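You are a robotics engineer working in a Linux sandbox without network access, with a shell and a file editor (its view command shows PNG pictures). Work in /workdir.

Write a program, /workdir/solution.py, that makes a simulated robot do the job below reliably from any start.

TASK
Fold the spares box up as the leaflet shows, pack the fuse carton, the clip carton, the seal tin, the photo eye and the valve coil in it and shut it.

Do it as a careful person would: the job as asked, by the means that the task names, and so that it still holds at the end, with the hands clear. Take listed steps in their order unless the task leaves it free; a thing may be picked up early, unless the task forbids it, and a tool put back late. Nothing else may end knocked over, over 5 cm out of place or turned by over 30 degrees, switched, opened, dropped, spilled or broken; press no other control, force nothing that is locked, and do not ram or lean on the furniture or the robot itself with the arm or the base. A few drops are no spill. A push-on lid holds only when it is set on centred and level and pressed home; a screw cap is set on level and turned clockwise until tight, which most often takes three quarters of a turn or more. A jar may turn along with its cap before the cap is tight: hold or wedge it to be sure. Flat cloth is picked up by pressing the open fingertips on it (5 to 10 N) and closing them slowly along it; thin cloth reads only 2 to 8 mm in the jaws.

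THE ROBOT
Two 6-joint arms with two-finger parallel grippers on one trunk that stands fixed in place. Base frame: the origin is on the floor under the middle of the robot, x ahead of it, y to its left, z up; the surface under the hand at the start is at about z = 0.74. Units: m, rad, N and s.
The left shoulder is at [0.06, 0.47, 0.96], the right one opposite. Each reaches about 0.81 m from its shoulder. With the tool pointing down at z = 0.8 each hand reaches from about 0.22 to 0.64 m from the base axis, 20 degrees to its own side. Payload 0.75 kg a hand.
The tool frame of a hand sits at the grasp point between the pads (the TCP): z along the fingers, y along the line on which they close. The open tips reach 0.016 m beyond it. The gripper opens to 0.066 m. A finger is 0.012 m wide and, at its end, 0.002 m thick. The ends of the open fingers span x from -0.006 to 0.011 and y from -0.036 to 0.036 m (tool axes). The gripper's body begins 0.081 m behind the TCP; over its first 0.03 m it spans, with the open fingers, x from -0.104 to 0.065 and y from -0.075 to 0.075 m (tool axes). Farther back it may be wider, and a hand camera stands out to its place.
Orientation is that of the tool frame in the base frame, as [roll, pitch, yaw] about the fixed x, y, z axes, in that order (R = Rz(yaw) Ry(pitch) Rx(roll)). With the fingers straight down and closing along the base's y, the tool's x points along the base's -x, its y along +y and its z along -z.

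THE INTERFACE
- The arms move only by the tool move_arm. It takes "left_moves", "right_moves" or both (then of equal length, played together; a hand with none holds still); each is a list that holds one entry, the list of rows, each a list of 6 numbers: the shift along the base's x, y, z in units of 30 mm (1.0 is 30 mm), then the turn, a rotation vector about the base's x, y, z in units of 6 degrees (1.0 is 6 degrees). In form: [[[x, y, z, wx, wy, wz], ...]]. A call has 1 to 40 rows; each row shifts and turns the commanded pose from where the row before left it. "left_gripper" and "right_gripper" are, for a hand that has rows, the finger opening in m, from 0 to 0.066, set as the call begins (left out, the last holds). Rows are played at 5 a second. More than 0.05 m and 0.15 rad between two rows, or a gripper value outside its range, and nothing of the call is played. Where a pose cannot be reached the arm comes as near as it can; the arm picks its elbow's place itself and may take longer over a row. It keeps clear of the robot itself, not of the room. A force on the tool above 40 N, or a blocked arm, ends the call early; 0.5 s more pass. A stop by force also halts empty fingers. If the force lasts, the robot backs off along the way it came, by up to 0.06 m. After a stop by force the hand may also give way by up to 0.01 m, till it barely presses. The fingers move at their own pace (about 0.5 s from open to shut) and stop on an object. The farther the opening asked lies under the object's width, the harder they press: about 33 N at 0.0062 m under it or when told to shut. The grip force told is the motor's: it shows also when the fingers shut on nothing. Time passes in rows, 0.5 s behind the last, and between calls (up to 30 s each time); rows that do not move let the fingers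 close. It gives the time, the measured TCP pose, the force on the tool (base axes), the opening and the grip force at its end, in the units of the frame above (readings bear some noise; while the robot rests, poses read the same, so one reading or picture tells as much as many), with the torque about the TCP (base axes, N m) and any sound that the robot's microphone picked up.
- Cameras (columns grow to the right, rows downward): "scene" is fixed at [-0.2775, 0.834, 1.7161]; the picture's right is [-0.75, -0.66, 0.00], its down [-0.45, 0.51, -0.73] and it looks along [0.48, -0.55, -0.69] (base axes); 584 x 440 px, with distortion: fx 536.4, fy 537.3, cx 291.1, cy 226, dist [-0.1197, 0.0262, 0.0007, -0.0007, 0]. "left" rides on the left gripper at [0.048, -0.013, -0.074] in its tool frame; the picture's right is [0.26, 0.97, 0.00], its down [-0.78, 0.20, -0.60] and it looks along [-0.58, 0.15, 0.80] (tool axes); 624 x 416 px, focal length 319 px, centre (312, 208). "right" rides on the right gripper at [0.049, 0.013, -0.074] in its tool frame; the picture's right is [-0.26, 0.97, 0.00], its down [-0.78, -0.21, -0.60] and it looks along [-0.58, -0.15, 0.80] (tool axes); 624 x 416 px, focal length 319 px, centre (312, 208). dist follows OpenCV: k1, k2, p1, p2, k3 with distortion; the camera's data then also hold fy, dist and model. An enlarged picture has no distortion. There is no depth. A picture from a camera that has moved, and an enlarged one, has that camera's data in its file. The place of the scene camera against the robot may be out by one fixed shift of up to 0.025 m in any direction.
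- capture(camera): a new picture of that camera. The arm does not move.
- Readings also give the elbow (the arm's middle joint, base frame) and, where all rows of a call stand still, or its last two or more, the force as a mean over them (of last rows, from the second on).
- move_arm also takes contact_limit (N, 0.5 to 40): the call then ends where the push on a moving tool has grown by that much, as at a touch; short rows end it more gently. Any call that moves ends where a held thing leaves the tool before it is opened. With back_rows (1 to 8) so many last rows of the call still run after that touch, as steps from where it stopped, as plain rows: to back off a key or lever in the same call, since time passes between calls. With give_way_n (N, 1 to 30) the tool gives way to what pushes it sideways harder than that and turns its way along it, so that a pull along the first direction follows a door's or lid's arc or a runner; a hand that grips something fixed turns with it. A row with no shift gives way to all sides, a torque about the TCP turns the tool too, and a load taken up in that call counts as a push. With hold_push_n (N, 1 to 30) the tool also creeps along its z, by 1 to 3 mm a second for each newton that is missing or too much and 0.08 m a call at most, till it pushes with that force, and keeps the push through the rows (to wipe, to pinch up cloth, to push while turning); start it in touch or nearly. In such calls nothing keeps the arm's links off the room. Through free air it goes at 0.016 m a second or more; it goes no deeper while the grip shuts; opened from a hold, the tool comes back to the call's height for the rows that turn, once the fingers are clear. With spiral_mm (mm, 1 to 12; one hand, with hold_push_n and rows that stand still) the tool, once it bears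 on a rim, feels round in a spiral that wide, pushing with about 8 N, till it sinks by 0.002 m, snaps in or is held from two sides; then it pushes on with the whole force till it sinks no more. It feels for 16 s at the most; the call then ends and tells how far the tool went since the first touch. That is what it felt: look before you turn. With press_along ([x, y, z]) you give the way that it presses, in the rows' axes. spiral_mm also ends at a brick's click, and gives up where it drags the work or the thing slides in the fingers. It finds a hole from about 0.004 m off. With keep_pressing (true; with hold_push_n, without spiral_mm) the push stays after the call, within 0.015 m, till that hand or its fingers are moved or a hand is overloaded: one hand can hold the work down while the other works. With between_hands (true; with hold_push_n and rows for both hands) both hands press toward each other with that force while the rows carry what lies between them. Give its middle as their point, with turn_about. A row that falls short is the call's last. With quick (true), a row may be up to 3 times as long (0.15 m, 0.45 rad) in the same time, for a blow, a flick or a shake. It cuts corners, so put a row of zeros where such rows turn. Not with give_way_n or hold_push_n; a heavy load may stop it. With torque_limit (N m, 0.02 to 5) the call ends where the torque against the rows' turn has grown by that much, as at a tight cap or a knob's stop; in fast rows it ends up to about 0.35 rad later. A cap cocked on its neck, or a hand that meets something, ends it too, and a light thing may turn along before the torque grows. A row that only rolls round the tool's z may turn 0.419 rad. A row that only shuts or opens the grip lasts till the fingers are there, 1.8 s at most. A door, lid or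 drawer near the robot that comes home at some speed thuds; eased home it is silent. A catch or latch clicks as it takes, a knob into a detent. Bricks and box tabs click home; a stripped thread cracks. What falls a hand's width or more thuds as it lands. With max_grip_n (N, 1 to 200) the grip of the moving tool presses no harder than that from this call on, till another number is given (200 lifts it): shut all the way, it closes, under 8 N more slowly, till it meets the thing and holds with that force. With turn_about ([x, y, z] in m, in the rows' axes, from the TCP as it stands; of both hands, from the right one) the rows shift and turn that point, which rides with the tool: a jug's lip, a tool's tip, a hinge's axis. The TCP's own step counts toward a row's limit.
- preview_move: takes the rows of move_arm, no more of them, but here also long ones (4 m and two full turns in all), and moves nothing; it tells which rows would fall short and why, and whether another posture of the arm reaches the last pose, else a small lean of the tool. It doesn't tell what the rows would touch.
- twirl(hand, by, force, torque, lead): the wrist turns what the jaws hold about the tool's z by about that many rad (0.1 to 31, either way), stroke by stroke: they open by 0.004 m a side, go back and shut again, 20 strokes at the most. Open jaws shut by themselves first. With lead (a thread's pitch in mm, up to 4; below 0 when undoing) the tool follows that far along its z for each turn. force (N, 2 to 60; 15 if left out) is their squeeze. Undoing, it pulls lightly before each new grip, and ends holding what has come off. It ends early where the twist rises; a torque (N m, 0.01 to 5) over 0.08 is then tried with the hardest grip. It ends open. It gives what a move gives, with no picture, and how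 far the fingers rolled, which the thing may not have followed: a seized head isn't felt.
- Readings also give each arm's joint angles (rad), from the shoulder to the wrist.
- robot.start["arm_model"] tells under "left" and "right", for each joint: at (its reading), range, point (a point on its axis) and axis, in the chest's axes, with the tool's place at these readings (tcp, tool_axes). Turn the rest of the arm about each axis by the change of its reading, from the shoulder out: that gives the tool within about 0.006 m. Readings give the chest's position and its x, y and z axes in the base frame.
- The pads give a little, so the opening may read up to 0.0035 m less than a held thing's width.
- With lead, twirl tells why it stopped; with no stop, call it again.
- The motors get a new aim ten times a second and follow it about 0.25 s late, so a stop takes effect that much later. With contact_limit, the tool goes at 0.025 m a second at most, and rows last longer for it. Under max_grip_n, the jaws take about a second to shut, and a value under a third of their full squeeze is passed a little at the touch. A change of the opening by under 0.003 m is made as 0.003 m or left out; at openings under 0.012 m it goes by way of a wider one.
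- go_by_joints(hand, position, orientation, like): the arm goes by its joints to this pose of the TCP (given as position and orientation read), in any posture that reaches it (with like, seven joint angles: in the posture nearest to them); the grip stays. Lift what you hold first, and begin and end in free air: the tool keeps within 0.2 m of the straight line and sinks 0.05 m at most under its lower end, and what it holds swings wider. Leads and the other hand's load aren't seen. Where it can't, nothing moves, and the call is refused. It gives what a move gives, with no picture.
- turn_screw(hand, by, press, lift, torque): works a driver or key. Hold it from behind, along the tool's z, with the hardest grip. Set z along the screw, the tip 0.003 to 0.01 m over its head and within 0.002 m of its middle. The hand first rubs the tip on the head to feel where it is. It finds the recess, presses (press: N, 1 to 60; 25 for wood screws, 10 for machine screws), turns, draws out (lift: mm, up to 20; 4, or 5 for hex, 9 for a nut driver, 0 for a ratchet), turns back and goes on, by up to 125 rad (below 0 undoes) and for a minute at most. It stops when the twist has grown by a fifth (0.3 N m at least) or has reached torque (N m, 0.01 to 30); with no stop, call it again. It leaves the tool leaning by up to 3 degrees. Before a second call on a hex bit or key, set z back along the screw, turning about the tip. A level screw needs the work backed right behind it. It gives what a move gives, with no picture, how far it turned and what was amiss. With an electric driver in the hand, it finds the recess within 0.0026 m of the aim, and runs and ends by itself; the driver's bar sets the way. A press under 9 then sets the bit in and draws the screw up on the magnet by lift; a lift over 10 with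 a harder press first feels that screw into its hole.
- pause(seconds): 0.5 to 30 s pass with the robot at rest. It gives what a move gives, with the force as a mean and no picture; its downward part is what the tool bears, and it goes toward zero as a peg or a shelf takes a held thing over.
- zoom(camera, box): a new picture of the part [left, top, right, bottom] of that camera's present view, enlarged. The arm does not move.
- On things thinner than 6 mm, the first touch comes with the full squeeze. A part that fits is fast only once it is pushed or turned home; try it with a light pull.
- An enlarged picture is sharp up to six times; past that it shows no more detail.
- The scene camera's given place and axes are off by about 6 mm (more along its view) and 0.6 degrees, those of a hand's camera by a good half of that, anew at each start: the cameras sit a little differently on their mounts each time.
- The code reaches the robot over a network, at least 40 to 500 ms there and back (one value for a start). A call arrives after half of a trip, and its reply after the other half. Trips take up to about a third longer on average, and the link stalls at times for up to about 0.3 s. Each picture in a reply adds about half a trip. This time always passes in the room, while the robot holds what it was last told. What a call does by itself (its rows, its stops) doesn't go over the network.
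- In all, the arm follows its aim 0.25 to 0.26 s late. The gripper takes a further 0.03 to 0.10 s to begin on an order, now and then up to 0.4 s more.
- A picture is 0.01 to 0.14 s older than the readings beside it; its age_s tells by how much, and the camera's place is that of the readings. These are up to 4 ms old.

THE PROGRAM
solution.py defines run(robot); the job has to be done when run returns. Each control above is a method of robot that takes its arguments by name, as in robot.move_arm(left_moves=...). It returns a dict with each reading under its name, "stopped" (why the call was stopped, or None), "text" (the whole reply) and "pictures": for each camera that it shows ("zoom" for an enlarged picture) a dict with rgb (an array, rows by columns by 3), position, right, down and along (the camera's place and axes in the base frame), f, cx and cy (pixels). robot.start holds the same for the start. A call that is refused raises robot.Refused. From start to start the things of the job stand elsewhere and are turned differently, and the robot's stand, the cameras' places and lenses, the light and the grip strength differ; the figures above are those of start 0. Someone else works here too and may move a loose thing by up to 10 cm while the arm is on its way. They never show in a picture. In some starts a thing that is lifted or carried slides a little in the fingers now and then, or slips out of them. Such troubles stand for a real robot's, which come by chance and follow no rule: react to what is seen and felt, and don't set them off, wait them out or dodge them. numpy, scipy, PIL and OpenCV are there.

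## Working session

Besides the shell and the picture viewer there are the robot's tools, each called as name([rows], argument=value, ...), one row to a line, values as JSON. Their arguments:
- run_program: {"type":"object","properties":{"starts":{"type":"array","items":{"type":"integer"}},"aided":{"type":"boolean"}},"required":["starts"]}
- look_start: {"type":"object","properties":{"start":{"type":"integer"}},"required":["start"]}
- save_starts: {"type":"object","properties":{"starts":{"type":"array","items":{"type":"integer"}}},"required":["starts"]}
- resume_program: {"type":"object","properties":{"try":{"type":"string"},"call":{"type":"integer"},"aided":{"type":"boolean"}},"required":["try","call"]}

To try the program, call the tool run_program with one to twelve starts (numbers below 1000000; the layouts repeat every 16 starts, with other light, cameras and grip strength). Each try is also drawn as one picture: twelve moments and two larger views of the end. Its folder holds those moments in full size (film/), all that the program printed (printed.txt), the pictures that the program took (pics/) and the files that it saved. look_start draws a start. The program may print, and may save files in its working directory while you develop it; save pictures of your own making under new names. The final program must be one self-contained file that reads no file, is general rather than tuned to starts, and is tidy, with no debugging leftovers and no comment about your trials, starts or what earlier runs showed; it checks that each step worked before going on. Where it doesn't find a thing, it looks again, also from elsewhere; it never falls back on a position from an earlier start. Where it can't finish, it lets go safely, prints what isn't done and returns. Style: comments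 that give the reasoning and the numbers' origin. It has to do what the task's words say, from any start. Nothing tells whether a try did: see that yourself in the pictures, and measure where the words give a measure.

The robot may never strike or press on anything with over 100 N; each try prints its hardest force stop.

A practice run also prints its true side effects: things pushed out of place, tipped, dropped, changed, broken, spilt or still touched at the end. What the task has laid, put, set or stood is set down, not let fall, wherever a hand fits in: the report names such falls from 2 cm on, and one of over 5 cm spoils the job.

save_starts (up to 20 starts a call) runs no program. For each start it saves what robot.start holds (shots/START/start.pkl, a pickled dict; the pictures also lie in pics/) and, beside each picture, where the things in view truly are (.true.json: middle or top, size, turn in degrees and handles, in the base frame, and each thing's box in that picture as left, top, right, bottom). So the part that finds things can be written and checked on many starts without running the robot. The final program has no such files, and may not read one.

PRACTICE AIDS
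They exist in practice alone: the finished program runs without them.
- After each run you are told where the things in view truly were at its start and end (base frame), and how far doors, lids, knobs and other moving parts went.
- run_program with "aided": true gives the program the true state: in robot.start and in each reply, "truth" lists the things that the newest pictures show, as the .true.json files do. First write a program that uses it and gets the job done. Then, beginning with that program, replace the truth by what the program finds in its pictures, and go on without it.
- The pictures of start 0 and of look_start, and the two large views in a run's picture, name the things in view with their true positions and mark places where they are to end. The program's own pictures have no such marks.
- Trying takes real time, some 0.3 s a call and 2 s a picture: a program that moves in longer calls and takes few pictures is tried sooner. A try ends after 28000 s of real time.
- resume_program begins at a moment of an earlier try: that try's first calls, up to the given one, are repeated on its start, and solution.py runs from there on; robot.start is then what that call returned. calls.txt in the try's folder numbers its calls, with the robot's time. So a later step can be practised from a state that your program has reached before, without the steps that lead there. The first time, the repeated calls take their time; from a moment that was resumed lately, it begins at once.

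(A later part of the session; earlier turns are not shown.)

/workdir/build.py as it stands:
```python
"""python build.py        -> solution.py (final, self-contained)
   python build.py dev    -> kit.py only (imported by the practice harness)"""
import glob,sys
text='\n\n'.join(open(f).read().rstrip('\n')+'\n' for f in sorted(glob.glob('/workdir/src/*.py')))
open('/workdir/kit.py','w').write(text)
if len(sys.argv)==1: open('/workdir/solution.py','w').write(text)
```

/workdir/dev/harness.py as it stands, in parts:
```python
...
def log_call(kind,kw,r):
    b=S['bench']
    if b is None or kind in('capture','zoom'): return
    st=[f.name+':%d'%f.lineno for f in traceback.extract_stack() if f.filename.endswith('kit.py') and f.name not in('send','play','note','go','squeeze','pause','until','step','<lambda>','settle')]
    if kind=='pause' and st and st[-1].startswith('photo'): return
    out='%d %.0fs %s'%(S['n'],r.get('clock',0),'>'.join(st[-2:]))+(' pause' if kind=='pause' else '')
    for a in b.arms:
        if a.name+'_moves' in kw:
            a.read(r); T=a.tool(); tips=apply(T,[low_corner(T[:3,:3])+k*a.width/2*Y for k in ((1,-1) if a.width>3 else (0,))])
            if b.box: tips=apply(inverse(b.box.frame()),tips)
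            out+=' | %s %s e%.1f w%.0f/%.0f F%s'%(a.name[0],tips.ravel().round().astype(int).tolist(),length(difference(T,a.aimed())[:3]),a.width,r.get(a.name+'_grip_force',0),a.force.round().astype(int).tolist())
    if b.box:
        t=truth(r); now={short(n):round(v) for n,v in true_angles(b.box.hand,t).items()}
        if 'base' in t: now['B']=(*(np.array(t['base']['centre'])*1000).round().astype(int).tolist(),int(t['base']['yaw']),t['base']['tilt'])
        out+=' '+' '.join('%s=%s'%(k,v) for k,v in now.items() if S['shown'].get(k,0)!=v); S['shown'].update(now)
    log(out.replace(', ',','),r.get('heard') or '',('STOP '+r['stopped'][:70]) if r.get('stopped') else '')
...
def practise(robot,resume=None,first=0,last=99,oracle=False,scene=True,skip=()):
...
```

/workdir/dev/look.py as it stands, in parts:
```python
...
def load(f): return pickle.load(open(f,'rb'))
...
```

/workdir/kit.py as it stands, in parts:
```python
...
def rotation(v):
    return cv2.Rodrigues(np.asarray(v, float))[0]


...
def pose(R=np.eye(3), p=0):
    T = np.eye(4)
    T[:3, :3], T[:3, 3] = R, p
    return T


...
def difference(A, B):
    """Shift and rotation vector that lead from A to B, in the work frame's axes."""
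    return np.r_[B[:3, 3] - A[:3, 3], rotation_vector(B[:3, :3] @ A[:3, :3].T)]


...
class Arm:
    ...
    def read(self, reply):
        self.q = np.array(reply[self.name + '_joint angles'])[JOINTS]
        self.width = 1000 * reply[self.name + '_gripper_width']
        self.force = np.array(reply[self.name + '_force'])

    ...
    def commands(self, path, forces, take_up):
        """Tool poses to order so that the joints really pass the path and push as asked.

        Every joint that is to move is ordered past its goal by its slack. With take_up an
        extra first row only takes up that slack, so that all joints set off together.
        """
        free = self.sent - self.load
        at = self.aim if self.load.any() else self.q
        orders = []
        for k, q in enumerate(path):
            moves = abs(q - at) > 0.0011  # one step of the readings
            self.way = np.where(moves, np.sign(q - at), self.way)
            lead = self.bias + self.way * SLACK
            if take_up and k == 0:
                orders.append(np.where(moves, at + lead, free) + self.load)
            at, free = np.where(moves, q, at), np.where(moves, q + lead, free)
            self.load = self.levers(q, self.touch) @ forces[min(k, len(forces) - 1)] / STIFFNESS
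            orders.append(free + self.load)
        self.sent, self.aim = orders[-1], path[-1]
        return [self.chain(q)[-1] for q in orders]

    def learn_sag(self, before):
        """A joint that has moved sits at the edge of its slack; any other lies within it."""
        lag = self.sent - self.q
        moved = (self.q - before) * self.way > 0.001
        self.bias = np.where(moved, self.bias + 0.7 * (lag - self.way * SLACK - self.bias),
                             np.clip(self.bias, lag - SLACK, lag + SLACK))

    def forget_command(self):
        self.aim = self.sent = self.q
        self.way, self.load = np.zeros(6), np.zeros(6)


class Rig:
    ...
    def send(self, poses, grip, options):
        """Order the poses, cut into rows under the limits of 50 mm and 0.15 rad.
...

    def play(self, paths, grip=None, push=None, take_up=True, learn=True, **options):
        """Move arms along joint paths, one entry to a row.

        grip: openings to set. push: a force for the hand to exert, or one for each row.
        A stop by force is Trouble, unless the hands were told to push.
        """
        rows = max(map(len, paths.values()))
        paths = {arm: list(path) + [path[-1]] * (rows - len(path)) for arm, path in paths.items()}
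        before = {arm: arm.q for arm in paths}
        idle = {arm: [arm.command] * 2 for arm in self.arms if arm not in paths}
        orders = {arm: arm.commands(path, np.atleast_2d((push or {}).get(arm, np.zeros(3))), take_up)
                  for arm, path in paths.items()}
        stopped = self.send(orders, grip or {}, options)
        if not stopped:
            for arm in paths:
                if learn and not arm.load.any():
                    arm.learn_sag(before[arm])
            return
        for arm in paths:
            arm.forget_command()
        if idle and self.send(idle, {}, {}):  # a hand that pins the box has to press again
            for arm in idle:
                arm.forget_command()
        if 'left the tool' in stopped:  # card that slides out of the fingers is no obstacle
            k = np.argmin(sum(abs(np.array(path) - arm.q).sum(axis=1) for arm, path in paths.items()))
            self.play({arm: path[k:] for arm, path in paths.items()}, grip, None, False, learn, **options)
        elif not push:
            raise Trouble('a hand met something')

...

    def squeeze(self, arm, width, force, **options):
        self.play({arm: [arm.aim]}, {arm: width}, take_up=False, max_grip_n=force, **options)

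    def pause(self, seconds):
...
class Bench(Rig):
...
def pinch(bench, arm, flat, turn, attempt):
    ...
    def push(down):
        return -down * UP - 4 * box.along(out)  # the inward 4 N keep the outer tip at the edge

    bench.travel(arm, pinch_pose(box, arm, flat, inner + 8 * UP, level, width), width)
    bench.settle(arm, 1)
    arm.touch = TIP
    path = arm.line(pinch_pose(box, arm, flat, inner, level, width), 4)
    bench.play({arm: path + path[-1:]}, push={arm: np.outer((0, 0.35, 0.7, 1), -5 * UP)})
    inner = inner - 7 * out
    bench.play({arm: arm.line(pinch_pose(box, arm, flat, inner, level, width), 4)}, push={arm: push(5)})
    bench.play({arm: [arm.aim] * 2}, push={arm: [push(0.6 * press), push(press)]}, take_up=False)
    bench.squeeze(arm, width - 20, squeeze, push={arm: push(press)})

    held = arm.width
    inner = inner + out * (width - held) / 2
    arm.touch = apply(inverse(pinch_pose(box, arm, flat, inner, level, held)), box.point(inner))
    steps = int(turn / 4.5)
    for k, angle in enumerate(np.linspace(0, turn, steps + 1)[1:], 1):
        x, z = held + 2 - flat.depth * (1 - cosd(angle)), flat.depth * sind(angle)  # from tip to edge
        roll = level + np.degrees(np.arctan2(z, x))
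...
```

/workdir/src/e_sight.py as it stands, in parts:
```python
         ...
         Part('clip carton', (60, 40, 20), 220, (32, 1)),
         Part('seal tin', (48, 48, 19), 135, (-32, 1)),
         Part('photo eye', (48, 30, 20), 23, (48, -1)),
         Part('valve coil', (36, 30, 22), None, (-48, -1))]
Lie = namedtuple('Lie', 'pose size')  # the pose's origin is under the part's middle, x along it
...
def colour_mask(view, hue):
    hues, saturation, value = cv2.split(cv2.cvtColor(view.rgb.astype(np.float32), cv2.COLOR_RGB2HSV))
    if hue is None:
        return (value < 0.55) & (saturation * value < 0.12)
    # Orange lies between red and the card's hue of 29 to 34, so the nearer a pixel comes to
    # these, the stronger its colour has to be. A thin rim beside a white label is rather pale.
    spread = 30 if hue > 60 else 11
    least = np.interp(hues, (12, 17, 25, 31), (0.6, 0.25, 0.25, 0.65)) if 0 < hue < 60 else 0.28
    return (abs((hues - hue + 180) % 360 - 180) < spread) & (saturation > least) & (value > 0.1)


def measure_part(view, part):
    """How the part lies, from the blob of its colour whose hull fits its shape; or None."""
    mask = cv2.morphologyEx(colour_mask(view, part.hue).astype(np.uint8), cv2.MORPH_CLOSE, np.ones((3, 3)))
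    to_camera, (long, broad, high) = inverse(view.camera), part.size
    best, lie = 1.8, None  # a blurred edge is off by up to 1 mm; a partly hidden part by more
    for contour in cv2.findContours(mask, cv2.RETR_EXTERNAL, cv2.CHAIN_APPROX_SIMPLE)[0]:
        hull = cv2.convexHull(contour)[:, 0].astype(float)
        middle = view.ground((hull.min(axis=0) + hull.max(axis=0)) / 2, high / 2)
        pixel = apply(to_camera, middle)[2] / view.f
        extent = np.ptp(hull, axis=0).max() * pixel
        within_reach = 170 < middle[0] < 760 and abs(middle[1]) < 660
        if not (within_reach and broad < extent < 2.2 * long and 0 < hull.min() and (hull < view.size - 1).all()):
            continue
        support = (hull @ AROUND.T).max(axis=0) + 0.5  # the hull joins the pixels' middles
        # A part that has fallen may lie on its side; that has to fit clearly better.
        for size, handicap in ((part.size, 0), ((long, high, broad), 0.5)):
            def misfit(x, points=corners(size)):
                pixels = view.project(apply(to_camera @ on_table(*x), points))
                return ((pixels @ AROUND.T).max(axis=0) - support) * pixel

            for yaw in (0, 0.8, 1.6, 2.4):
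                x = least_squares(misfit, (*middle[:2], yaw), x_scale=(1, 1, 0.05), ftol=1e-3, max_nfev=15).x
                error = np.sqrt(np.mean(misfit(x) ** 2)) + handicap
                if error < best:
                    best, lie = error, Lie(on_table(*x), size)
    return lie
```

View /tmp/a.png

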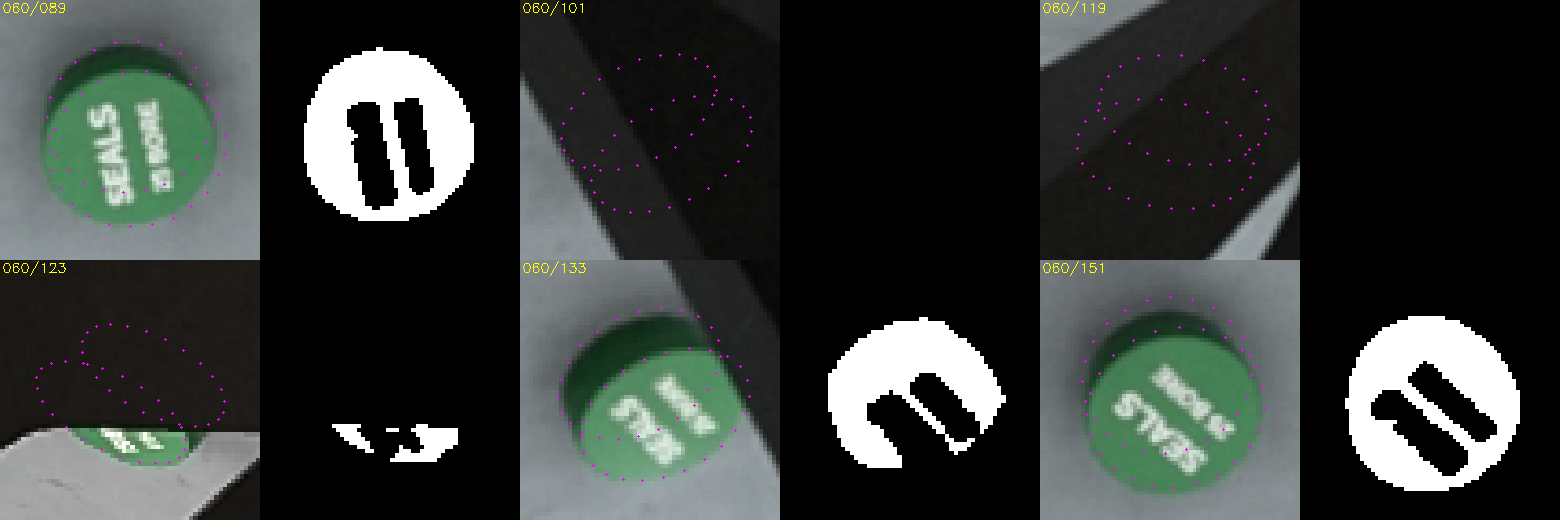

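```bash
cd /workdir; python - <<'E'
s=open('src/e_sight.py').read()
s=s.replace("within_reach and broad < extent","within_reach and 0.8 * broad < extent")
s=s.replace("(48, 30, 20), 23","(45, 30, 20), 23").replace("(48, 48, 19), 135","(47, 47, 18), 135").replace("(36, 30, 22), None","(36, 30, 21), None")
s=s.replace("if 0 < hue < 60 else 0.28","if 0 < hue < 60 else 0.23")
open('src/e_sight.py','w').write(s)
E
python build.py dev; python dev/parts.py 060
cat > solution.py <<'E'
from dev.harness import *
def run(robot): practise(robot,resume=('060_start2',1),first=1,oracle=True)
E
```

```text
fuse carton 13 px,rms,rms free,size,offset,found: median [ 1.   0.4  0.3 56.2 35.5 19.7  0.5  0.9  1. ] found 1.0 max rms 0.8
seal tin 28 px,rms,rms free,size,offset,found: median [ 1.3  0.6  0.5 47.5 47.1 16.2 -2.3  1.4  1. ] found 0.89 max rms 23.6
photo eye 22 px,rms,rms free,size,offset,found: median [ 1.4  0.9  0.5 43.3 29.8 19.4 -5.9  1.3  1. ] found 0.91 max rms 22.1
clip carton 22 px,rms,rms free,size,offset,found: median [ 1.4  0.8  0.5 59.6 38.6 19.8  0.2 -1.9  1. ] found 0.91 max rms 28.5
valve coil 12 px,rms,rms free,size,offset,found: median [ 1.2  0.8  0.7 35.5 29.5 20.  -4.  -0.1  1. ] found 0.92 max rms 1.8
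```

resume_program(try="060_start2", call=62, aided=true)

```text
start 2: the program crashed; ended at 112 s after 0 calls; force stops 0; side effects: none; picture: runs/061_start2/film.png
truly, at the start (base frame, m): spares box middle [0.397, -0.009, 0.741], turned 2.0 degrees; fuse carton middle [0.383, -0.287, 0.75], turned -97.0 degrees; spares box inside top [0.397, -0.008, 0.743], turned 2.0 degrees; clip carton middle [0.562, 0.375, 0.75], turned 79.0 degrees; seal tin middle [0.538, -0.311, 0.749], turned -177.0 degrees; photo eye middle [0.584, -0.224, 0.75], turned 178.0 degrees; valve coil middle [0.451, 0.382, 0.751], turned 46.0 degrees; spares box left front ear middle [0.279, -0.122, 0.741], turned to -0.0 degrees (shut 90.0, open 0.0); spares box wall top middle [0.403, -0.147, 0.741], turned to -0.0 degrees (shut 90.0, open 0.0); spares box front wall middle [0.402, -0.117, 0.741], turned to -0.0 degrees (shut 90.0, open 0.0); spares box inner wall middle [0.404, -0.177, 0.741], turned to -0.0 degrees (shut 90.0, open 0.0); spares box left back ear middle [0.27, 0.093, 0.741], turned to 0.0 degrees (shut 90.0, open 0.0); spares box left side middle [0.274, -0.014, 0.741], turned to 0.0 degrees (shut 90.0, open 0.0); spares box back wall middle [0.393, 0.099, 0.741], turned to -0.0 degrees (shut 90.0, open 0.0); spares box left lid wing middle [0.276, 0.2, 0.741], turned to 0.0 degrees (shut 90.0, open 0.0); spares box lid middle [0.388, 0.202, 0.741], turned to 0.0 degrees (shut 90.0, open 0.0)
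truly, at the end (base frame, m): spares box middle [0.397, -0.009, 0.741], turned 2.0 degrees; fuse carton middle [0.383, -0.287, 0.75], turned -97.0 degrees; spares box inside top [0.397, -0.008, 0.743], turned 2.0 degrees; clip carton middle [0.562, 0.375, 0.75], turned 79.0 degrees; seal tin middle [0.538, -0.311, 0.749], turned -177.0 degrees; photo eye middle [0.584, -0.224, 0.75], turned 178.0 degrees; valve coil middle [0.451, 0.382, 0.751], turned 46.0 degrees; spares box lid flap middle [0.384, 0.3, 0.741], turned to 0.0 degrees (shut 90.0, open 0.0); spares box left lid wing middle [0.276, 0.2, 0.741], turned to 0.0 degrees (shut 90.0, open 0.0); spares box lid middle [0.388, 0.202, 0.741], turned to 0.0 degrees (shut 90.0, open 0.0); spares box inner wall middle [0.404, -0.177, 0.741], turned to -0.0 degrees (shut 90.0, open 0.0); spares box right lid wing middle [0.5, 0.21, 0.741], turned to 0.0 degrees (shut 90.0, open 0.0); spares box wall top middle [0.403, -0.147, 0.741], turned to -0.0 degrees (shut 90.0, open 0.0); spares box left front ear middle [0.279, -0.122, 0.741], turned to -0.0 degrees (shut 90.0, open 0.0); spares box front wall middle [0.402, -0.117, 0.741], turned to -0.0 degrees (shut 90.0, open 0.0); spares box back wall middle [0.393, 0.099, 0.741], turned to -0.0 degrees (shut 90.0, open 0.0)
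truly, parts that move: spares box left front ear turns from 90 (shut) to 0 (open) degrees: -0 at the start, -0 to -0 on the way, -0 at the end; spares box wall top turns from 90 (shut) to 0 (open) degrees: -0 at the start, -0 to -0 on the way, -0 at the end; spares box front wall turns from 90 (shut) to 0 (open) degrees: -0 at the start, -0 to -0 on the way, -0 at the end; spares box inner wall turns from 90 (shut) to 0 (open) degrees: -0 at the start, -0 to -0 on the way, -0 at the end; spares box left back ear turns from 90 (shut) to 0 (open) degrees: 0 at the start, 0 to 0 on the way, 0 at the end; spares box left side turns from 90 (shut) to 0 (open) degrees: 0 at the start, 0 to 0 on the way, 0 at the end; spares box back wall turns from 90 (shut) to 0 (open) degrees: -0 at the start, -0 to -0 on the way, -0 at the end; spares box left lid wing turns from 90 (shut) to 0 (open) degrees: 0 at the start, 0 to 0 on the way, 0 at the end
Traceback (most recent call last):
  File "solution.py", line 1, in <module>
    from dev.harness import *
ModuleNotFoundError: No module named 'dev'
```

```bash
cd /workdir; cat runs/060_start2/solution.py; cat > dev/sol.sh <<'E'
#!/bin/bash
# dev/sol.sh "args of practise"
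cd /workdir; python build.py dev
cat > solution.py <<F
import sys; sys.path.insert(0,'/workdir')
from dev.harness import *
def run(robot): practise(robot,$1)
F
E
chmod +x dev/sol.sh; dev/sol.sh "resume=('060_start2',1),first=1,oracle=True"
```

```text
import sys; sys.path.insert(0,'/workdir')
from dev.harness import *
def run(robot):
    practise(robot,oracle=True)
```

resume_program(try="060_start2", call=62, aided=true)

```text
start 2: the program ran to its end; ended at 278 s after 103 calls; force stops 0; side effects: none; picture: runs/062_start2/film.png
truly, at the start (base frame, m): spares box middle [0.397, -0.009, 0.741], turned 2.0 degrees; fuse carton middle [0.383, -0.287, 0.75], turned -97.0 degrees; spares box inside top [0.397, -0.008, 0.743], turned 2.0 degrees; clip carton middle [0.562, 0.375, 0.75], turned 79.0 degrees; seal tin middle [0.538, -0.311, 0.749], turned -177.0 degrees; photo eye middle [0.584, -0.224, 0.75], turned 178.0 degrees; valve coil middle [0.451, 0.382, 0.751], turned 46.0 degrees; spares box left front ear middle [0.279, -0.122, 0.741], turned to -0.0 degrees (shut 90.0, open 0.0); spares box wall top middle [0.403, -0.147, 0.741], turned to -0.0 degrees (shut 90.0, open 0.0); spares box front wall middle [0.402, -0.117, 0.741], turned to -0.0 degrees (shut 90.0, open 0.0); spares box inner wall middle [0.404, -0.177, 0.741], turned to -0.0 degrees (shut 90.0, open 0.0); spares box left back ear middle [0.27, 0.093, 0.741], turned to 0.0 degrees (shut 90.0, open 0.0); spares box left side middle [0.274, -0.014, 0.741], turned to 0.0 degrees (shut 90.0, open 0.0); spares box back wall middle [0.393, 0.099, 0.741], turned to -0.0 degrees (shut 90.0, open 0.0); spares box left lid wing middle [0.276, 0.2, 0.741], turned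 to 0.0 degrees (shut 90.0, open 0.0); spares box lid middle [0.388, 0.202, 0.741], turned to 0.0 degrees (shut 90.0, open 0.0)
truly, at the end (base frame, m): spares box middle [0.397, -0.009, 0.741], turned 2.0 degrees; fuse carton middle [0.383, -0.287, 0.75], turned -97.0 degrees; spares box inside top [0.397, -0.008, 0.743], turned 2.0 degrees; clip carton middle [0.562, 0.375, 0.75], turned 79.0 degrees; seal tin middle [0.538, -0.311, 0.749], turned -177.0 degrees; photo eye middle [0.584, -0.224, 0.75], turned 178.0 degrees; valve coil middle [0.453, 0.381, 0.751], turned 45.0 degrees; spares box lid flap middle [0.384, 0.3, 0.741], turned to 0.0 degrees (shut 90.0, open 0.0); spares box lid middle [0.388, 0.202, 0.741], turned to 0.0 degrees (shut 90.0, open 0.0); spares box inner wall middle [0.404, -0.177, 0.741], turned to -0.0 degrees (shut 90.0, open 0.0); spares box right lid wing middle [0.5, 0.21, 0.741], turned to 0.0 degrees (shut 90.0, open 0.0); spares box wall top middle [0.403, -0.147, 0.741], turned to -0.0 degrees (shut 90.0, open 0.0); spares box left front ear middle [0.279, -0.122, 0.741], turned to -0.0 degrees (shut 90.0, open 0.0); spares box front wall middle [0.402, -0.117, 0.741], turned to -0.0 degrees (shut 90.0, open 0.0); spares box back wall middle [0.393, 0.099, 0.741], turned to -0.0 degrees (shut 90.0, open 0.0); spares box left back ear middle [0.27, 0.093, 0.741], turned to 0.0 degrees (shut 90.0, open 0.0)
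truly, parts that move: spares box left front ear turns from 90 (shut) to 0 (open) degrees: -0 at the start, -0 to -0 on the way, -0 at the end; spares box wall top turns from 90 (shut) to 0 (open) degrees: -0 at the start, -0 to -0 on the way, -0 at the end; spares box front wall turns from 90 (shut) to 0 (open) degrees: -0 at the start, -0 to -0 on the way, -0 at the end; spares box inner wall turns from 90 (shut) to 0 (open) degrees: -0 at the start, -0 to -0 on the way, -0 at the end; spares box left back ear turns from 90 (shut) to 0 (open) degrees: 0 at the start, 0 to 0 on the way, 0 at the end; spares box left side turns from 90 (shut) to 0 (open) degrees: 0 at the start, 0 to 0 on the way, 0 at the end; spares box back wall turns from 90 (shut) to 0 (open) degrees: -0 at the start, -0 to -0 on the way, -0 at the end; spares box left lid wing turns from 90 (shut) to 0 (open) degrees: 0 at the start, 0 to 0 on the way, 0 at the end
FAILED 1 clear the work area the valve coil was not between the fingers
calls  total 161
```

```bash
cd /workdir; cut -c1-220 runs/062_start2/log.txt | head -70
```

```text
===== 1 clear the work area
63 113s views:1061>travel:1016 | r [-145,-322,219,-138,-387,212] e3.9 w66/0 F[4,0,2]   
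  PART 65 fuse carton [ 384. -283.]  err [ 1.3 -0.5] yaw 1
  PART 65 seal tin [ 541. -307.]  err [ 3.6 -0.3] yaw -9
  PART 65 photo eye [ 591. -220.]  err [7.3 0.1] yaw -2
66 116s views:1061>travel:1016 | r [-145,-323,213,-138,-388,207] e2.3 w66/0 F[0,-1,3]   
  PART 68 fuse carton [ 383. -284.]  err [ 0.3 -1. ] yaw 0
  PART 68 seal tin [ 540. -308.]  err [ 2.  -1.2] yaw -9
  PART 68 photo eye [ 589. -221.]  err [ 5.6 -0.9] yaw -1
69 119s views:1061>travel:1016 | l [-104,409,210,-116,345,217] e2.5 w66/0 F[5,-2,1]   
  PART 71 clip carton [562. 379.]  err [-0.   0.1] yaw -1
  PART 71 valve coil [446. 383.]  err [-5.  -2.8] yaw 1
72 122s views:1061>travel:1016 | l [-77,479,233,-84,414,240] e2.7 w66/0 F[-4,-1,-4]   
  PART 74 clip carton [563. 379.]  err [ 1.3 -0.4] yaw -0
  PART 74 valve coil [447. 383.]  err [-3.3 -2.7] yaw 1
75 130s pick_up:1603>travel:1016 | l [86,361,69,41,409,70] e5.1 w66/0 F[-5,1,1]   
  PART 77 valve coil [447. 383.]  err [-3.9 -3.6] yaw -0
78 133s move_part:1624>pick_up:1614 | l [87,362,32,42,409,33] e2.2 w66/0 F[1,-1,3]   
79 134s move_part:1624>pick_up:1614 | l [89,362,33,44,410,33] e0.8 w66/0 F[-4,2,2]   
80 136s move_part:1624>pick_up:1615 | l [88,360,8,43,408,8] e1.4 w66/0 F[1,0,2]   
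81 137s move_part:1624>pick_up:1616 | l [85,368,7,52,403,7] e2.5 w48/0 F[-5,1,2]   
  TROUBLE ('the valve coil was not between the fingers',) ['<lambda>:1683', 'put_aside:1672', 'move_part:1624', 'pick_up:1618']
82 138s clear_work_area:1682>let_go:1040 | l [80,374,7,59,396,7] e0.8 w30/0 F[-3,0,0]   
83 140s clear_work_area:1682>let_go:1043 | l [83,371,50,57,398,47] e1.9 w38/0 F[4,-2,-3]   
84 141s let_go:1044>withdraw:1024 | l [81,368,107,56,395,101] e1.0 w38/0 F[6,-2,-2]   
85 142s views:1061>travel:1013 | l [81,368,108,56,396,102] e1.3 w38/0 F[6,-2,-2]   
86 147s views:1061>travel:1016 | l [-17,432,209,-25,367,216] e2.0 w66/0 F[5,-1,-2]   
  PART 88 clip carton [562. 379.]  err [0.6 0.1] yaw -0
  PART 88 valve coil [448. 382.]  err [-4.1 -2.9] yaw 2
89 150s views:1061>travel:1016 | l [-75,481,238,-82,416,244] e2.8 w66/0 F[4,0,0]   
  PART 91 clip carton [562. 378.]  err [ 0.9 -0.9] yaw 0
  PART 91 valve coil [448. 382.]  err [-4.8 -3.1] yaw -0
92 158s pick_up:1603>travel:1016 | l [86,360,68,41,408,69] e6.0 w66/0 F[-5,2,2]   
  PART 94 valve coil [448. 381.]  err [-4.6 -3.8] yaw -0
95 161s move_part:1624>pick_up:1614 | l [89,360,32,44,408,32] e1.5 w66/0 F[2,0,2]   
96 162s move_part:1624>pick_up:1614 | l [89,361,32,44,409,32] e1.7 w66/0 F[-5,1,2]   
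97 162s move_part:1624>pick_up:1614 | l [91,360,33,46,408,33] e0.7 w66/0 F[-1,1,-4]   
98 164s move_part:1624>pick_up:1615 | l [89,358,8,44,407,8] e2.0 w66/0 F[1,0,2]   
99 165s move_part:1624>pick_up:1615 | l [90,361,7,45,409,8] e0.9 w66/0 F[-2,0,1]   
100 166s move_part:1624>pick_up:1616 | l [85,366,8,50,403,8] e0.4 w50/0 F[6,-2,-4]   
  TROUBLE ('the valve coil was not between the fingers',) ['<lambda>:1683', 'put_aside:1672', 'move_part:1624', 'pick_up:1618']
101 167s clear_work_area:1682>let_go:1040 | l [80,371,8,55,398,8] e0.3 w36/0 F[3,-1,-4]   
102 169s clear_work_area:1682>let_go:1043 | l [84,366,51,54,398,47] e2.0 w44/0 F[5,-1,-2]   
103 170s let_go:1044>withdraw:1024 | l [84,367,109,55,399,102] e3.1 w44/0 F[6,-2,-3]   
104 172s views:1061>travel:1013 | l [82,364,109,52,396,102] e1.8 w44/0 F[6,-2,-2]   
105 176s views:1061>travel:1016 | l [-17,430,207,-26,365,214] e1.6 w66/0 F[4,-1,0]   
  PART 107 clip carton [562. 379.]  err [ 0.  -0.1] yaw 0
  PART 107 valve coil [448. 382.]  err [-4.8 -3. ] yaw 2
108 179s views:1061>travel:1016 | l [-76,478,238,-82,413,246] e3.5 w66/0 F[5,-1,0]   
  PART 110 clip carton [563. 379.]  err [ 1.4 -0.4] yaw 0
  PART 110 valve coil [448. 382.]  err [-4.2 -2.9] yaw -0
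111 188s pick_up:1603>travel:1016 | l [88,361,67,43,410,68] e5.7 w66/0 F[-5,1,2]   
  PART 113 valve coil [449. 382.]  err [-3.7 -3.6] yaw -1
114 190s move_part:1624>pick_up:1614 | l [90,361,32,45,409,33] e1.1 w66/0 F[1,0,3]   
115 192s move_part:1624>pick_up:1615 | l [90,361,8,46,410,8] e1.4 w66/0 F[2,0,3]   
116 194s move_part:1624>pick_up:1616 | l [85,366,7,52,402,8] e0.8 w48/0 F[-4,2,1]   
  TROUBLE ('the valve coil was not between the fingers',) ['<lambda>:1683', 'put_aside:1672', 'move_part:1624', 'pick_up:1618']
117 194s clear_work_area:1682>let_go:1040 | l [80,371,7,56,397,7] e0.8 w34/0 F[-3,1,1]   
118 196s clear_work_area:1682>let_go:1043 | l [83,367,49,54,398,46] e1.0 w42/0 F[5,-1,-2]   
119 198s let_go:1044>withdraw:1024 | l [83,366,108,55,396,102] e1.1 w42/0 F[5,-1,-2]   
120 199s views:1061>travel:1013 | l [82,364,109,54,395,102] e1.2 w42/0 F[6,-1,-2]   
121 203s views:1061>travel:1016 | l [-14,431,210,-23,366,217] e2.9 w66/0 F[5,-2,0]   
  PART 123 clip carton [563. 379.]  err [ 1.9 -0.1] yaw -0
  PART 123 valve coil [449. 382.]  err [-3.3 -3.2] yaw 2
124 206s views:1061>travel:1016 | l [-75,479,238,-81,414,245] e3.6 w66/0 F[6,-1,0]   
  PART 126 clip carton [561. 379.]  err [-0.3  0. ] yaw 0
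  PART 126 valve coil [447. 382.]  err [-5.4 -2.8] yaw 0
127 215s pick_up:1603>travel:1016 | l [86,363,68,40,410,68] e6.5 w66/0 F[-5,2,2]   
  PART 129 valve coil [449. 381.]  err [-3.9 -3.8] yaw -0
130 218s move_part:1624>pick_up:1614 | l [89,361,31,44,408,32] e2.4 w66/0 F[1,-1,2]   
```

```bash
cd /workdir; python - <<'E'
s=open('src/c_arm.py').read()
s=s.replace('''    def play(self, paths,''','''    def order(self, poses, grip, options):
        """The same, but after a stop a hand that was pinning the box is made to press again."""
        idle = {arm: [arm.command] * 2 for arm in self.arms if arm not in poses}
        stopped = self.send(poses, grip, options)
        if stopped:
            for arm in self.arms if idle and self.send(idle, {}, {}) else poses:
                arm.forget_command()
        return stopped

    def play(self, paths,''')
s=s.replace('''        idle = {arm: [arm.command] * 2 for arm in self.arms if arm not in paths}
        orders =''','''        orders =''')
s=s.replace('''        stopped = self.send(orders, grip or {}, options)
        if not stopped:
            for arm in paths:
                if learn and not arm.load.any():
                    arm.learn_sag(before[arm])
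            return
        for arm in paths:
            arm.forget_command()
        if idle and self.send(idle, {}, {}):  # a hand that pins the box has to press again
            for arm in idle:
                arm.forget_command()
        if 'left the tool' in stopped:''','''        stopped = self.order(orders, grip or {}, options)
        if not stopped:
            for arm in paths:
                if learn and not arm.load.any():
                    arm.learn_sag(before[arm])
        elif 'left the tool' in stopped:''')
s=s.replace('''    def squeeze(self, arm, width, force, **options):
        self.play({arm: [arm.aim]}, {arm: width}, take_up=False, max_grip_n=force, **options)
''','''    def squeeze(self, arm, width, force):
        """A row that moves nothing else lasts until the fingers are there."""
        self.order({arm: [arm.command]}, {arm: width}, {'max_grip_n': force})
''')
open('src/c_arm.py','w').write(s)
s=open('src/g_fold.py').read()
s=s.replace("bench.squeeze(arm, width - 20, squeeze, push={arm: push(press)})","bench.squeeze(arm, width - 20, squeeze)")
open('src/g_fold.py','w').write(s)
s=open('dev/harness.py').read()
s=s.replace("not in('send','play',","not in('send','order','play',")
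open('dev/harness.py','w').write(s)
E
python - <<'E'
import numpy as np,sys
sys.path.insert(0,'/workdir')
from kit import *
T=pose(rotation([.3,2.9,.2]),(300,200,100)); print(difference(T,T))
E
dev/sol.sh "resume=('060_start2',1),first=1,oracle=True"
```

```text
[0. 0. 0. 0. 0. 0.]
```

resume_program(try="060_start2", call=62, aided=true)

```text
start 2: the program ran to its end; ended at 1495 s after 793 calls; force stops 7, the hardest at 40 N; side effects: none; picture: runs/063_start2/film.png
truly, at the start (base frame, m): spares box middle [0.397, -0.009, 0.741], turned 2.0 degrees; fuse carton middle [0.383, -0.287, 0.75], turned -97.0 degrees; spares box inside top [0.397, -0.008, 0.743], turned 2.0 degrees; clip carton middle [0.562, 0.375, 0.75], turned 79.0 degrees; seal tin middle [0.538, -0.311, 0.749], turned -177.0 degrees; photo eye middle [0.584, -0.224, 0.75], turned 178.0 degrees; valve coil middle [0.451, 0.382, 0.751], turned 46.0 degrees; spares box left front ear middle [0.279, -0.122, 0.741], turned to -0.0 degrees (shut 90.0, open 0.0); spares box wall top middle [0.403, -0.147, 0.741], turned to -0.0 degrees (shut 90.0, open 0.0); spares box front wall middle [0.402, -0.117, 0.741], turned to -0.0 degrees (shut 90.0, open 0.0); spares box inner wall middle [0.404, -0.177, 0.741], turned to -0.0 degrees (shut 90.0, open 0.0); spares box left back ear middle [0.27, 0.093, 0.741], turned to 0.0 degrees (shut 90.0, open 0.0); spares box left side middle [0.274, -0.014, 0.741], turned to 0.0 degrees (shut 90.0, open 0.0); spares box back wall middle [0.393, 0.099, 0.741], turned to -0.0 degrees (shut 90.0, open 0.0); spares box left lid wing middle [0.276, 0.2, 0.741], turned to 0.0 degrees (shut 90.0, open 0.0); spares box lid middle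 [0.388, 0.202, 0.741], turned to 0.0 degrees (shut 90.0, open 0.0)
truly, at the end (base frame, m): spares box middle [0.365, -0.144, 0.742], turned -17.0 degrees; fuse carton middle [0.485, -0.372, 0.75], turned -150.0 degrees; spares box inside top [0.366, -0.142, 0.743], turned -17.0 degrees; clip carton middle [0.562, 0.375, 0.75], turned 79.0 degrees; seal tin middle [0.4, -0.373, 0.749], turned 132.0 degrees; photo eye middle [0.397, -0.469, 0.75], turned -150.0 degrees; valve coil middle [0.404, 0.428, 0.751], turned 29.0 degrees; spares box inner wall middle [0.337, -0.238, 0.806], turned to 82.9 degrees (shut 90.0, open 0.0); spares box wall top middle [0.331, -0.255, 0.786], turned to 3.1 degrees (shut 90.0, open 0.0); spares box front wall middle [0.337, -0.238, 0.763], turned to 52.0 degrees (shut 90.0, open 0.0); spares box right front ear middle [0.408, -0.24, 0.77], turned to 87.6 degrees (shut 90.0, open 0.0); spares box left front ear middle [0.276, -0.2, 0.77], turned to 87.6 degrees (shut 90.0, open 0.0); spares box right side middle [0.459, -0.172, 0.768], turned to 86.8 degrees (shut 90.0, open 0.0); spares box left side middle [0.271, -0.115, 0.768], turned to 86.2 degrees (shut 90.0, open 0.0); spares box left lid wing middle [0.32, 0.094, 0.742], turned to 0.4 degrees (shut 90.0, open 0.0); spares box right back ear middle [0.454, -0.088, 0.77], turned to 87.9 degrees (shut 90.0, open 0.0)
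truly, parts that move: spares box left front ear turns from 90 (shut) to 0 (open) degrees: -0 at the start, -27 to 152.6 on the way, 87.6 at the end; spares box wall top turns from 90 (shut) to 0 (open) degrees: -0 at the start, -13.2 to 62.9 on the way, 3.1 at the end; spares box front wall turns from 90 (shut) to 0 (open) degrees: -0 at the start, -0.1 to 90.7 on the way, 52 at the end; spares box inner wall turns from 90 (shut) to 0 (open) degrees: -0 at the start, -0 to 140.2 on the way, 82.9 at the end; spares box left back ear turns from 90 (shut) to 0 (open) degrees: 0 at the start, -26.9 to 153 on the way, 73.5 at the end; spares box left side turns from 90 (shut) to 0 (open) degrees: 0 at the start, 0 to 146 on the way, 86.2 at the end; spares box back wall turns from 90 (shut) to 0 (open) degrees: -0 at the start, -0.2 to 10.2 on the way, -0 at the end; spares box left lid wing turns from 90 (shut) to 0 (open) degrees: 0 at the start, 0 to 0.4 on the way, 0.4 at the end
FAILED 8 raise and lock the front wall a hand met something
calls 1:105 2:85 3:50 4:49 5:13 6:27 7:15 total 847
```

```bash
cd /workdir; grep -n "CKPT\|=====" runs/063_start2/log.txt; grep "SEE\|TROUBLE\|STOP" runs/063_start2/log.txt | cut -c1-200 | head -90
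```

```text
1:===== 1 clear the work area
103:CKPT 2 call 167
104:===== 2 fold up the far side
176:CKPT 3 call 252
177:===== 3 fold up the near side
220:CKPT 4 call 302
221:===== 4 turn in the near back ear
263:CKPT 5 call 351
264:===== 5 turn in the far back ear
276:CKPT 6 call 364
277:===== 6 turn in the near front ear
301:CKPT 7 call 391
302:===== 7 turn in the far front ear
316:CKPT 8 call 406
317:===== 8 raise and lock the front wall
  SEE 178 ok [376.7 -28.3   3.3] err [ 0.7 -0.8 -0. ] 
  SEE 184 ok [362.5 -35.7   3.3] err [ 0.5 -0.3  0. ] 
  SEE 204 ok [359.1 -38.4   2. ] err [ 1.1 -1.   0. ] far side 2(2)
  SEE 225 ok [349.7 -42.1  -1.1] err [-0.4 -1.   0. ] far side 7(7)
  SEE 236 ok [348.2 -43.3  -2. ] err [ 0.3 -0.9  0. ] far side 82(82)
  SEE 242 ok [356.7 -36.1  -2.2] err [ 0.6 -0.4  0.2] 
  SEE 251 ok [355.8 -36.2  -2.5] err [ 0.7 -1.1 -0.1] far side 87(86) far back ear 0(-10)
  SEE 261 ok [396.1 -42.9  -3.4] err [ 0.8 -0.4 -0.1] 
  SEE 267 ok [404.2 -36.9  -3.3] err [ 0.6 -0.5  0. ] 
286 485s fold_flat:1343>pinch:1284 | r [-132,-56,29,-91,-56,8] e2.4 w46/0 F[2,0,1] ns=14 B=(406,-41,741,-3,0)  STOP stopped in row 2 (right hand): the held thing left the tool; the comma
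  SEE 292 ok [406.9 -38.   -3.3] err [ 0.3 -0.6  0. ] near side 14(14)
  SEE 301 ok [412.5 -35.7  -2.6] err [ 1.5 -0.3 -0. ] near side 86(86) near back ear 0(-11)
  SEE 312 ok [377.   28.5  -7.4] err [ 0.9 -0.6  0.2] near front ear 0(-11) far front ear 0(-10)
  SEE 329 ok [357.4  32.3  -3.8] err [-2.6  0.3 -3.8] 
  SEE 336 ok [357.   31.4  -3.6] err [ 1.  -1.2  0.2] 
  SEE 350 ok [356.4  33.9  -4.3] err [ 0.8 -0.7  0. ] near side 87(86) near back ear 84(87)
  SEE 363 ok [354.8  33.8  -3.6] err [ 0.7 -0.8  0.3] far side 88(87) far back ear 86(88)
  SEE 375 ok [365.1 -50.9  -3.3] err [ 0.5 -0.   0.2] 
  SEE 390 ok [365.  -51.7  -3.3] err [ 0.4 -0.3 -0. ] near side 86(86) near front ear 88(91)
  SEE 405 ok [364.7 -52.7  -3.5] err [ 0.5 -0.6  0.1] far side 86(86) far front ear 89(90)
  SEE 414 ok [368.5 -24.8  -3.4] err [ 0.7 -0.4 -0. ] 
436 801s fold_front:1518>pinch:1284 | r [-2,-132,9,0,-168,38] e3.4 w46/0 F[0,0,-1] wt=0 iw=14 B=(370,-26,741,-3,0)  STOP stopped in row 2 (right hand): the held thing left the tool; the comma
  SEE 442 ok [369.1 -22.6  -2.6] err [-0.2 -0.2  0.1] front wall -0(-0) wall top 5(4) inner wall 9(4)
  SEE 470 ok [370.8 -22.5  -2.5] err [ 0.7 -0.3 -0.2] front wall 51(52) wall top 20(23) inner wall 19(23)
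483 887s fold_front:1518>roll_front:1477 | r [2,-63,20,2,-84,23] e3.1 w21/4 F[-3,-4,-1] wt=61 iw=103 nfe=91 ffe=91 B=(371,-25,742,-2,0)  STOP stopped in row 3 (right hand): the held thing left the too
  SEE 497 ok [371.6 -19.4  -2.2] err [ 1.4  1.  -0.1] front wall 51(55) wall top 38(52) inner wall 66(70)
503 914s fold_front:1518>roll_front:1473 | r [4,-52,56,5,-111,55] e19.7 w60/0 F[2,1,3] fw=75 iw=72 ns=86 nfe=91 ffe=149 B=(377,-21,741,0,0)  STOP stopped in row 9 (right hand): the force on the tool p
  TROUBLE ('a hand met something',) ['until:1216', 'step:1511', 'roll_front:1473', 'play:436']
  SEE 512 ok [376.7 -15.9  -0.6] err [6.5 4.6 1.5] wall top 51(34)
  SEE 520 ok [377.5 -17.1  -0.6] err [ 1.2 -1.9  0. ] 
542 968s fold_front:1518>roll_front:1490 | r [0,-59,5,0,-88,10] e2.1 w29/5 F[-2,-4,-1] fw=90 wt=30 iw=124 ns=88 B=(377,-21,742,-1,0)  STOP stopped in row 1 (right hand): the held thing left the tool; 
544 970s views:1064>travel:1016 | r [-13,-71,11,-13,-99,16] e114.9 w29/3 F[-2,-4,-2] wt=32 iw=123 bw=3 ns=87 B=(368,-32,746,-6,3)  STOP stopped in row 5 (right hand): the force on the tool passed its 
  TROUBLE ('a hand met something',) ['see:1072', 'views:1064', 'travel:1016', 'play:436']
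  SEE 554 NONE [376.3 -15.2  -0.6] err [ -2.4 133.1   9.9] wall top 52(22) inner wall 52(74) near back ear 87(79)
  SEE 572 ok [380.8 -29.8  -1.2] err [10.8 -9.8 -1.2] front wall 50(55)
  SEE 582 ok [380.9 -31.6  -1.3] err [ 0.6 -2.1  0.1] 
  SEE 588 ok [372.  -21.2  -1.3] err [ 0.2 -0.3 -0. ] 
612 1087s views:1064>travel:1016 | r [-25,-80,28,-25,-109,33] e98.2 w30/5 F[-2,-6,-2] wt=27 iw=126 bw=10 nbe=72 fs=88 B=(350,-51,755,-8,10)  STOP stopped in row 6 (right hand): the force on the tool p
  TROUBLE ('a hand met something',) ['see:1072', 'views:1064', 'travel:1016', 'play:436']
619 1097s views:1064>travel:1016 | r [-22,-178,104,-28,-213,110] e2.7 w37/4 F[1,1,0] fw=88 iw=118 B=(352,-158,824,-16,13)  STOP stopped in row 3 (right hand): the held thing left the tool; the comma
  SEE 624 NONE [371.8 -20.9  -1.2] err [0. 0. 0.] wall top 52(13) inner wall 52(80) near back ear 79(73)
  SEE 633 NONE [371.8 -20.9  -1.2] err [ 14.  131.7  11.2] 
  SEE 649 ok [377.3 -27.6  -2.4] err [ 7.3 -7.6 -2.4] front wall 51(55)
  SEE 659 ok [379.  -29.3  -2.4] err [ 0.9 -2.1 -0. ] 
681 1203s views:1064>travel:1016 | r [-17,-65,14,-18,-97,20] e115.6 w33/20 F[-2,-4,-2] wt=5 iw=133 bw=5 B=(365,-44,749,-6,5)  STOP stopped in row 5 (right hand): the force on the tool passed its limit
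  TROUBLE ('a hand met something',) ['see:1072', 'views:1064', 'travel:1016', 'play:436']
  SEE 691 NONE [378.1 -27.2  -2.4] err [  0.8 116.8  12. ] wall top 52(8) inner wall 52(81)
  SEE 707 ok [378.5 -26.4  -1.7] err [ 8.5 -6.4 -1.7] front wall 51(55)
  SEE 717 ok [378.2 -29.   -1.7] err [ 0.2 -3.4  0.1] 
740 1307s views:1064>travel:1016 | r [-6,-77,98,-7,-105,101] e63.1 w29/0 F[-3,-3,-1] fw=52 wt=7 iw=81 ns=86 B=(372,-37,741,-6,0)  STOP stopped in row 5 (right hand): the held thing left the tool; the 
  SEE 745 ok [373.2 -32.2  -5.6] err [0.9 0.5 0.2] front wall 48(52) wall top 21(52) inner wall 68(52)
  SEE 751 ok [370.4 -18.9  -5.7] err [-0.2 -2.   0.1] 
772 1350s views:1064>travel:1016 | r [-14,-77,23,-15,-114,30] e98.7 w37/26 F[-4,-9,0] fw=86 wt=1 iw=126 bw=8 fs=88 B=(354,-50,753,-7,8)  STOP stopped in row 6 (right hand): the force on the tool passe
  TROUBLE ('a hand met something',) ['see:1072', 'views:1064', 'travel:1016', 'play:436']
  SEE 782 ok [359.6  -4.6  -8.2] err [ 1.3 -3.8  0.2] front wall 52(55) wall top 52(1) inner wall 52(81)
  SEE 798 ok [367.7 -18.7  -3.3] err [-2.3  1.3 -3.3] front wall 51(55)
  SEE 808 ok [367.5 -19.8  -3.4] err [ 0.5 -1.4 -0.2] 
815 1432s fold_front:1518>roll_front:1477 | r [6,-45,57,6,-93,38] e10.8 w52/6 F[-3,-4,-1] fw=73 wt=1 iw=96 B=(369,-22,742,-3,0)  STOP stopped in row 3 (right hand): the held thing left the tool; the c
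834 1453s fold_front:1518>roll_front:1490 | r [-10,-59,3,-12,-93,10] e4.4 w35/16 F[-3,-3,0] wt=7 iw=132 bw=0 fs=88 B=(359,-27,742,-7,0)  STOP stopped in row 1 (left hand): the force on the tool passed
836 1455s views:1064>travel:1016 | r [-18,-66,10,-21,-98,16] e117.8 w33/17 F[-4,-6,0] wt=4 bw=3 B=(351,-36,745,-7,3)  STOP stopped in row 4 (right hand): the force on the tool passed its limit 
  TROUBLE ('a hand met something',) ['see:1072', 'views:1064', 'travel:1016', 'play:436']
  SEE 846 NONE [367.1 -18.4  -3.2] err [  1.9 121.7  13.5] wall top 52(3) inner wall 52(83)
  TROUBLE ('a hand met something',) ['fold_front:1518', 'until:1222']
```

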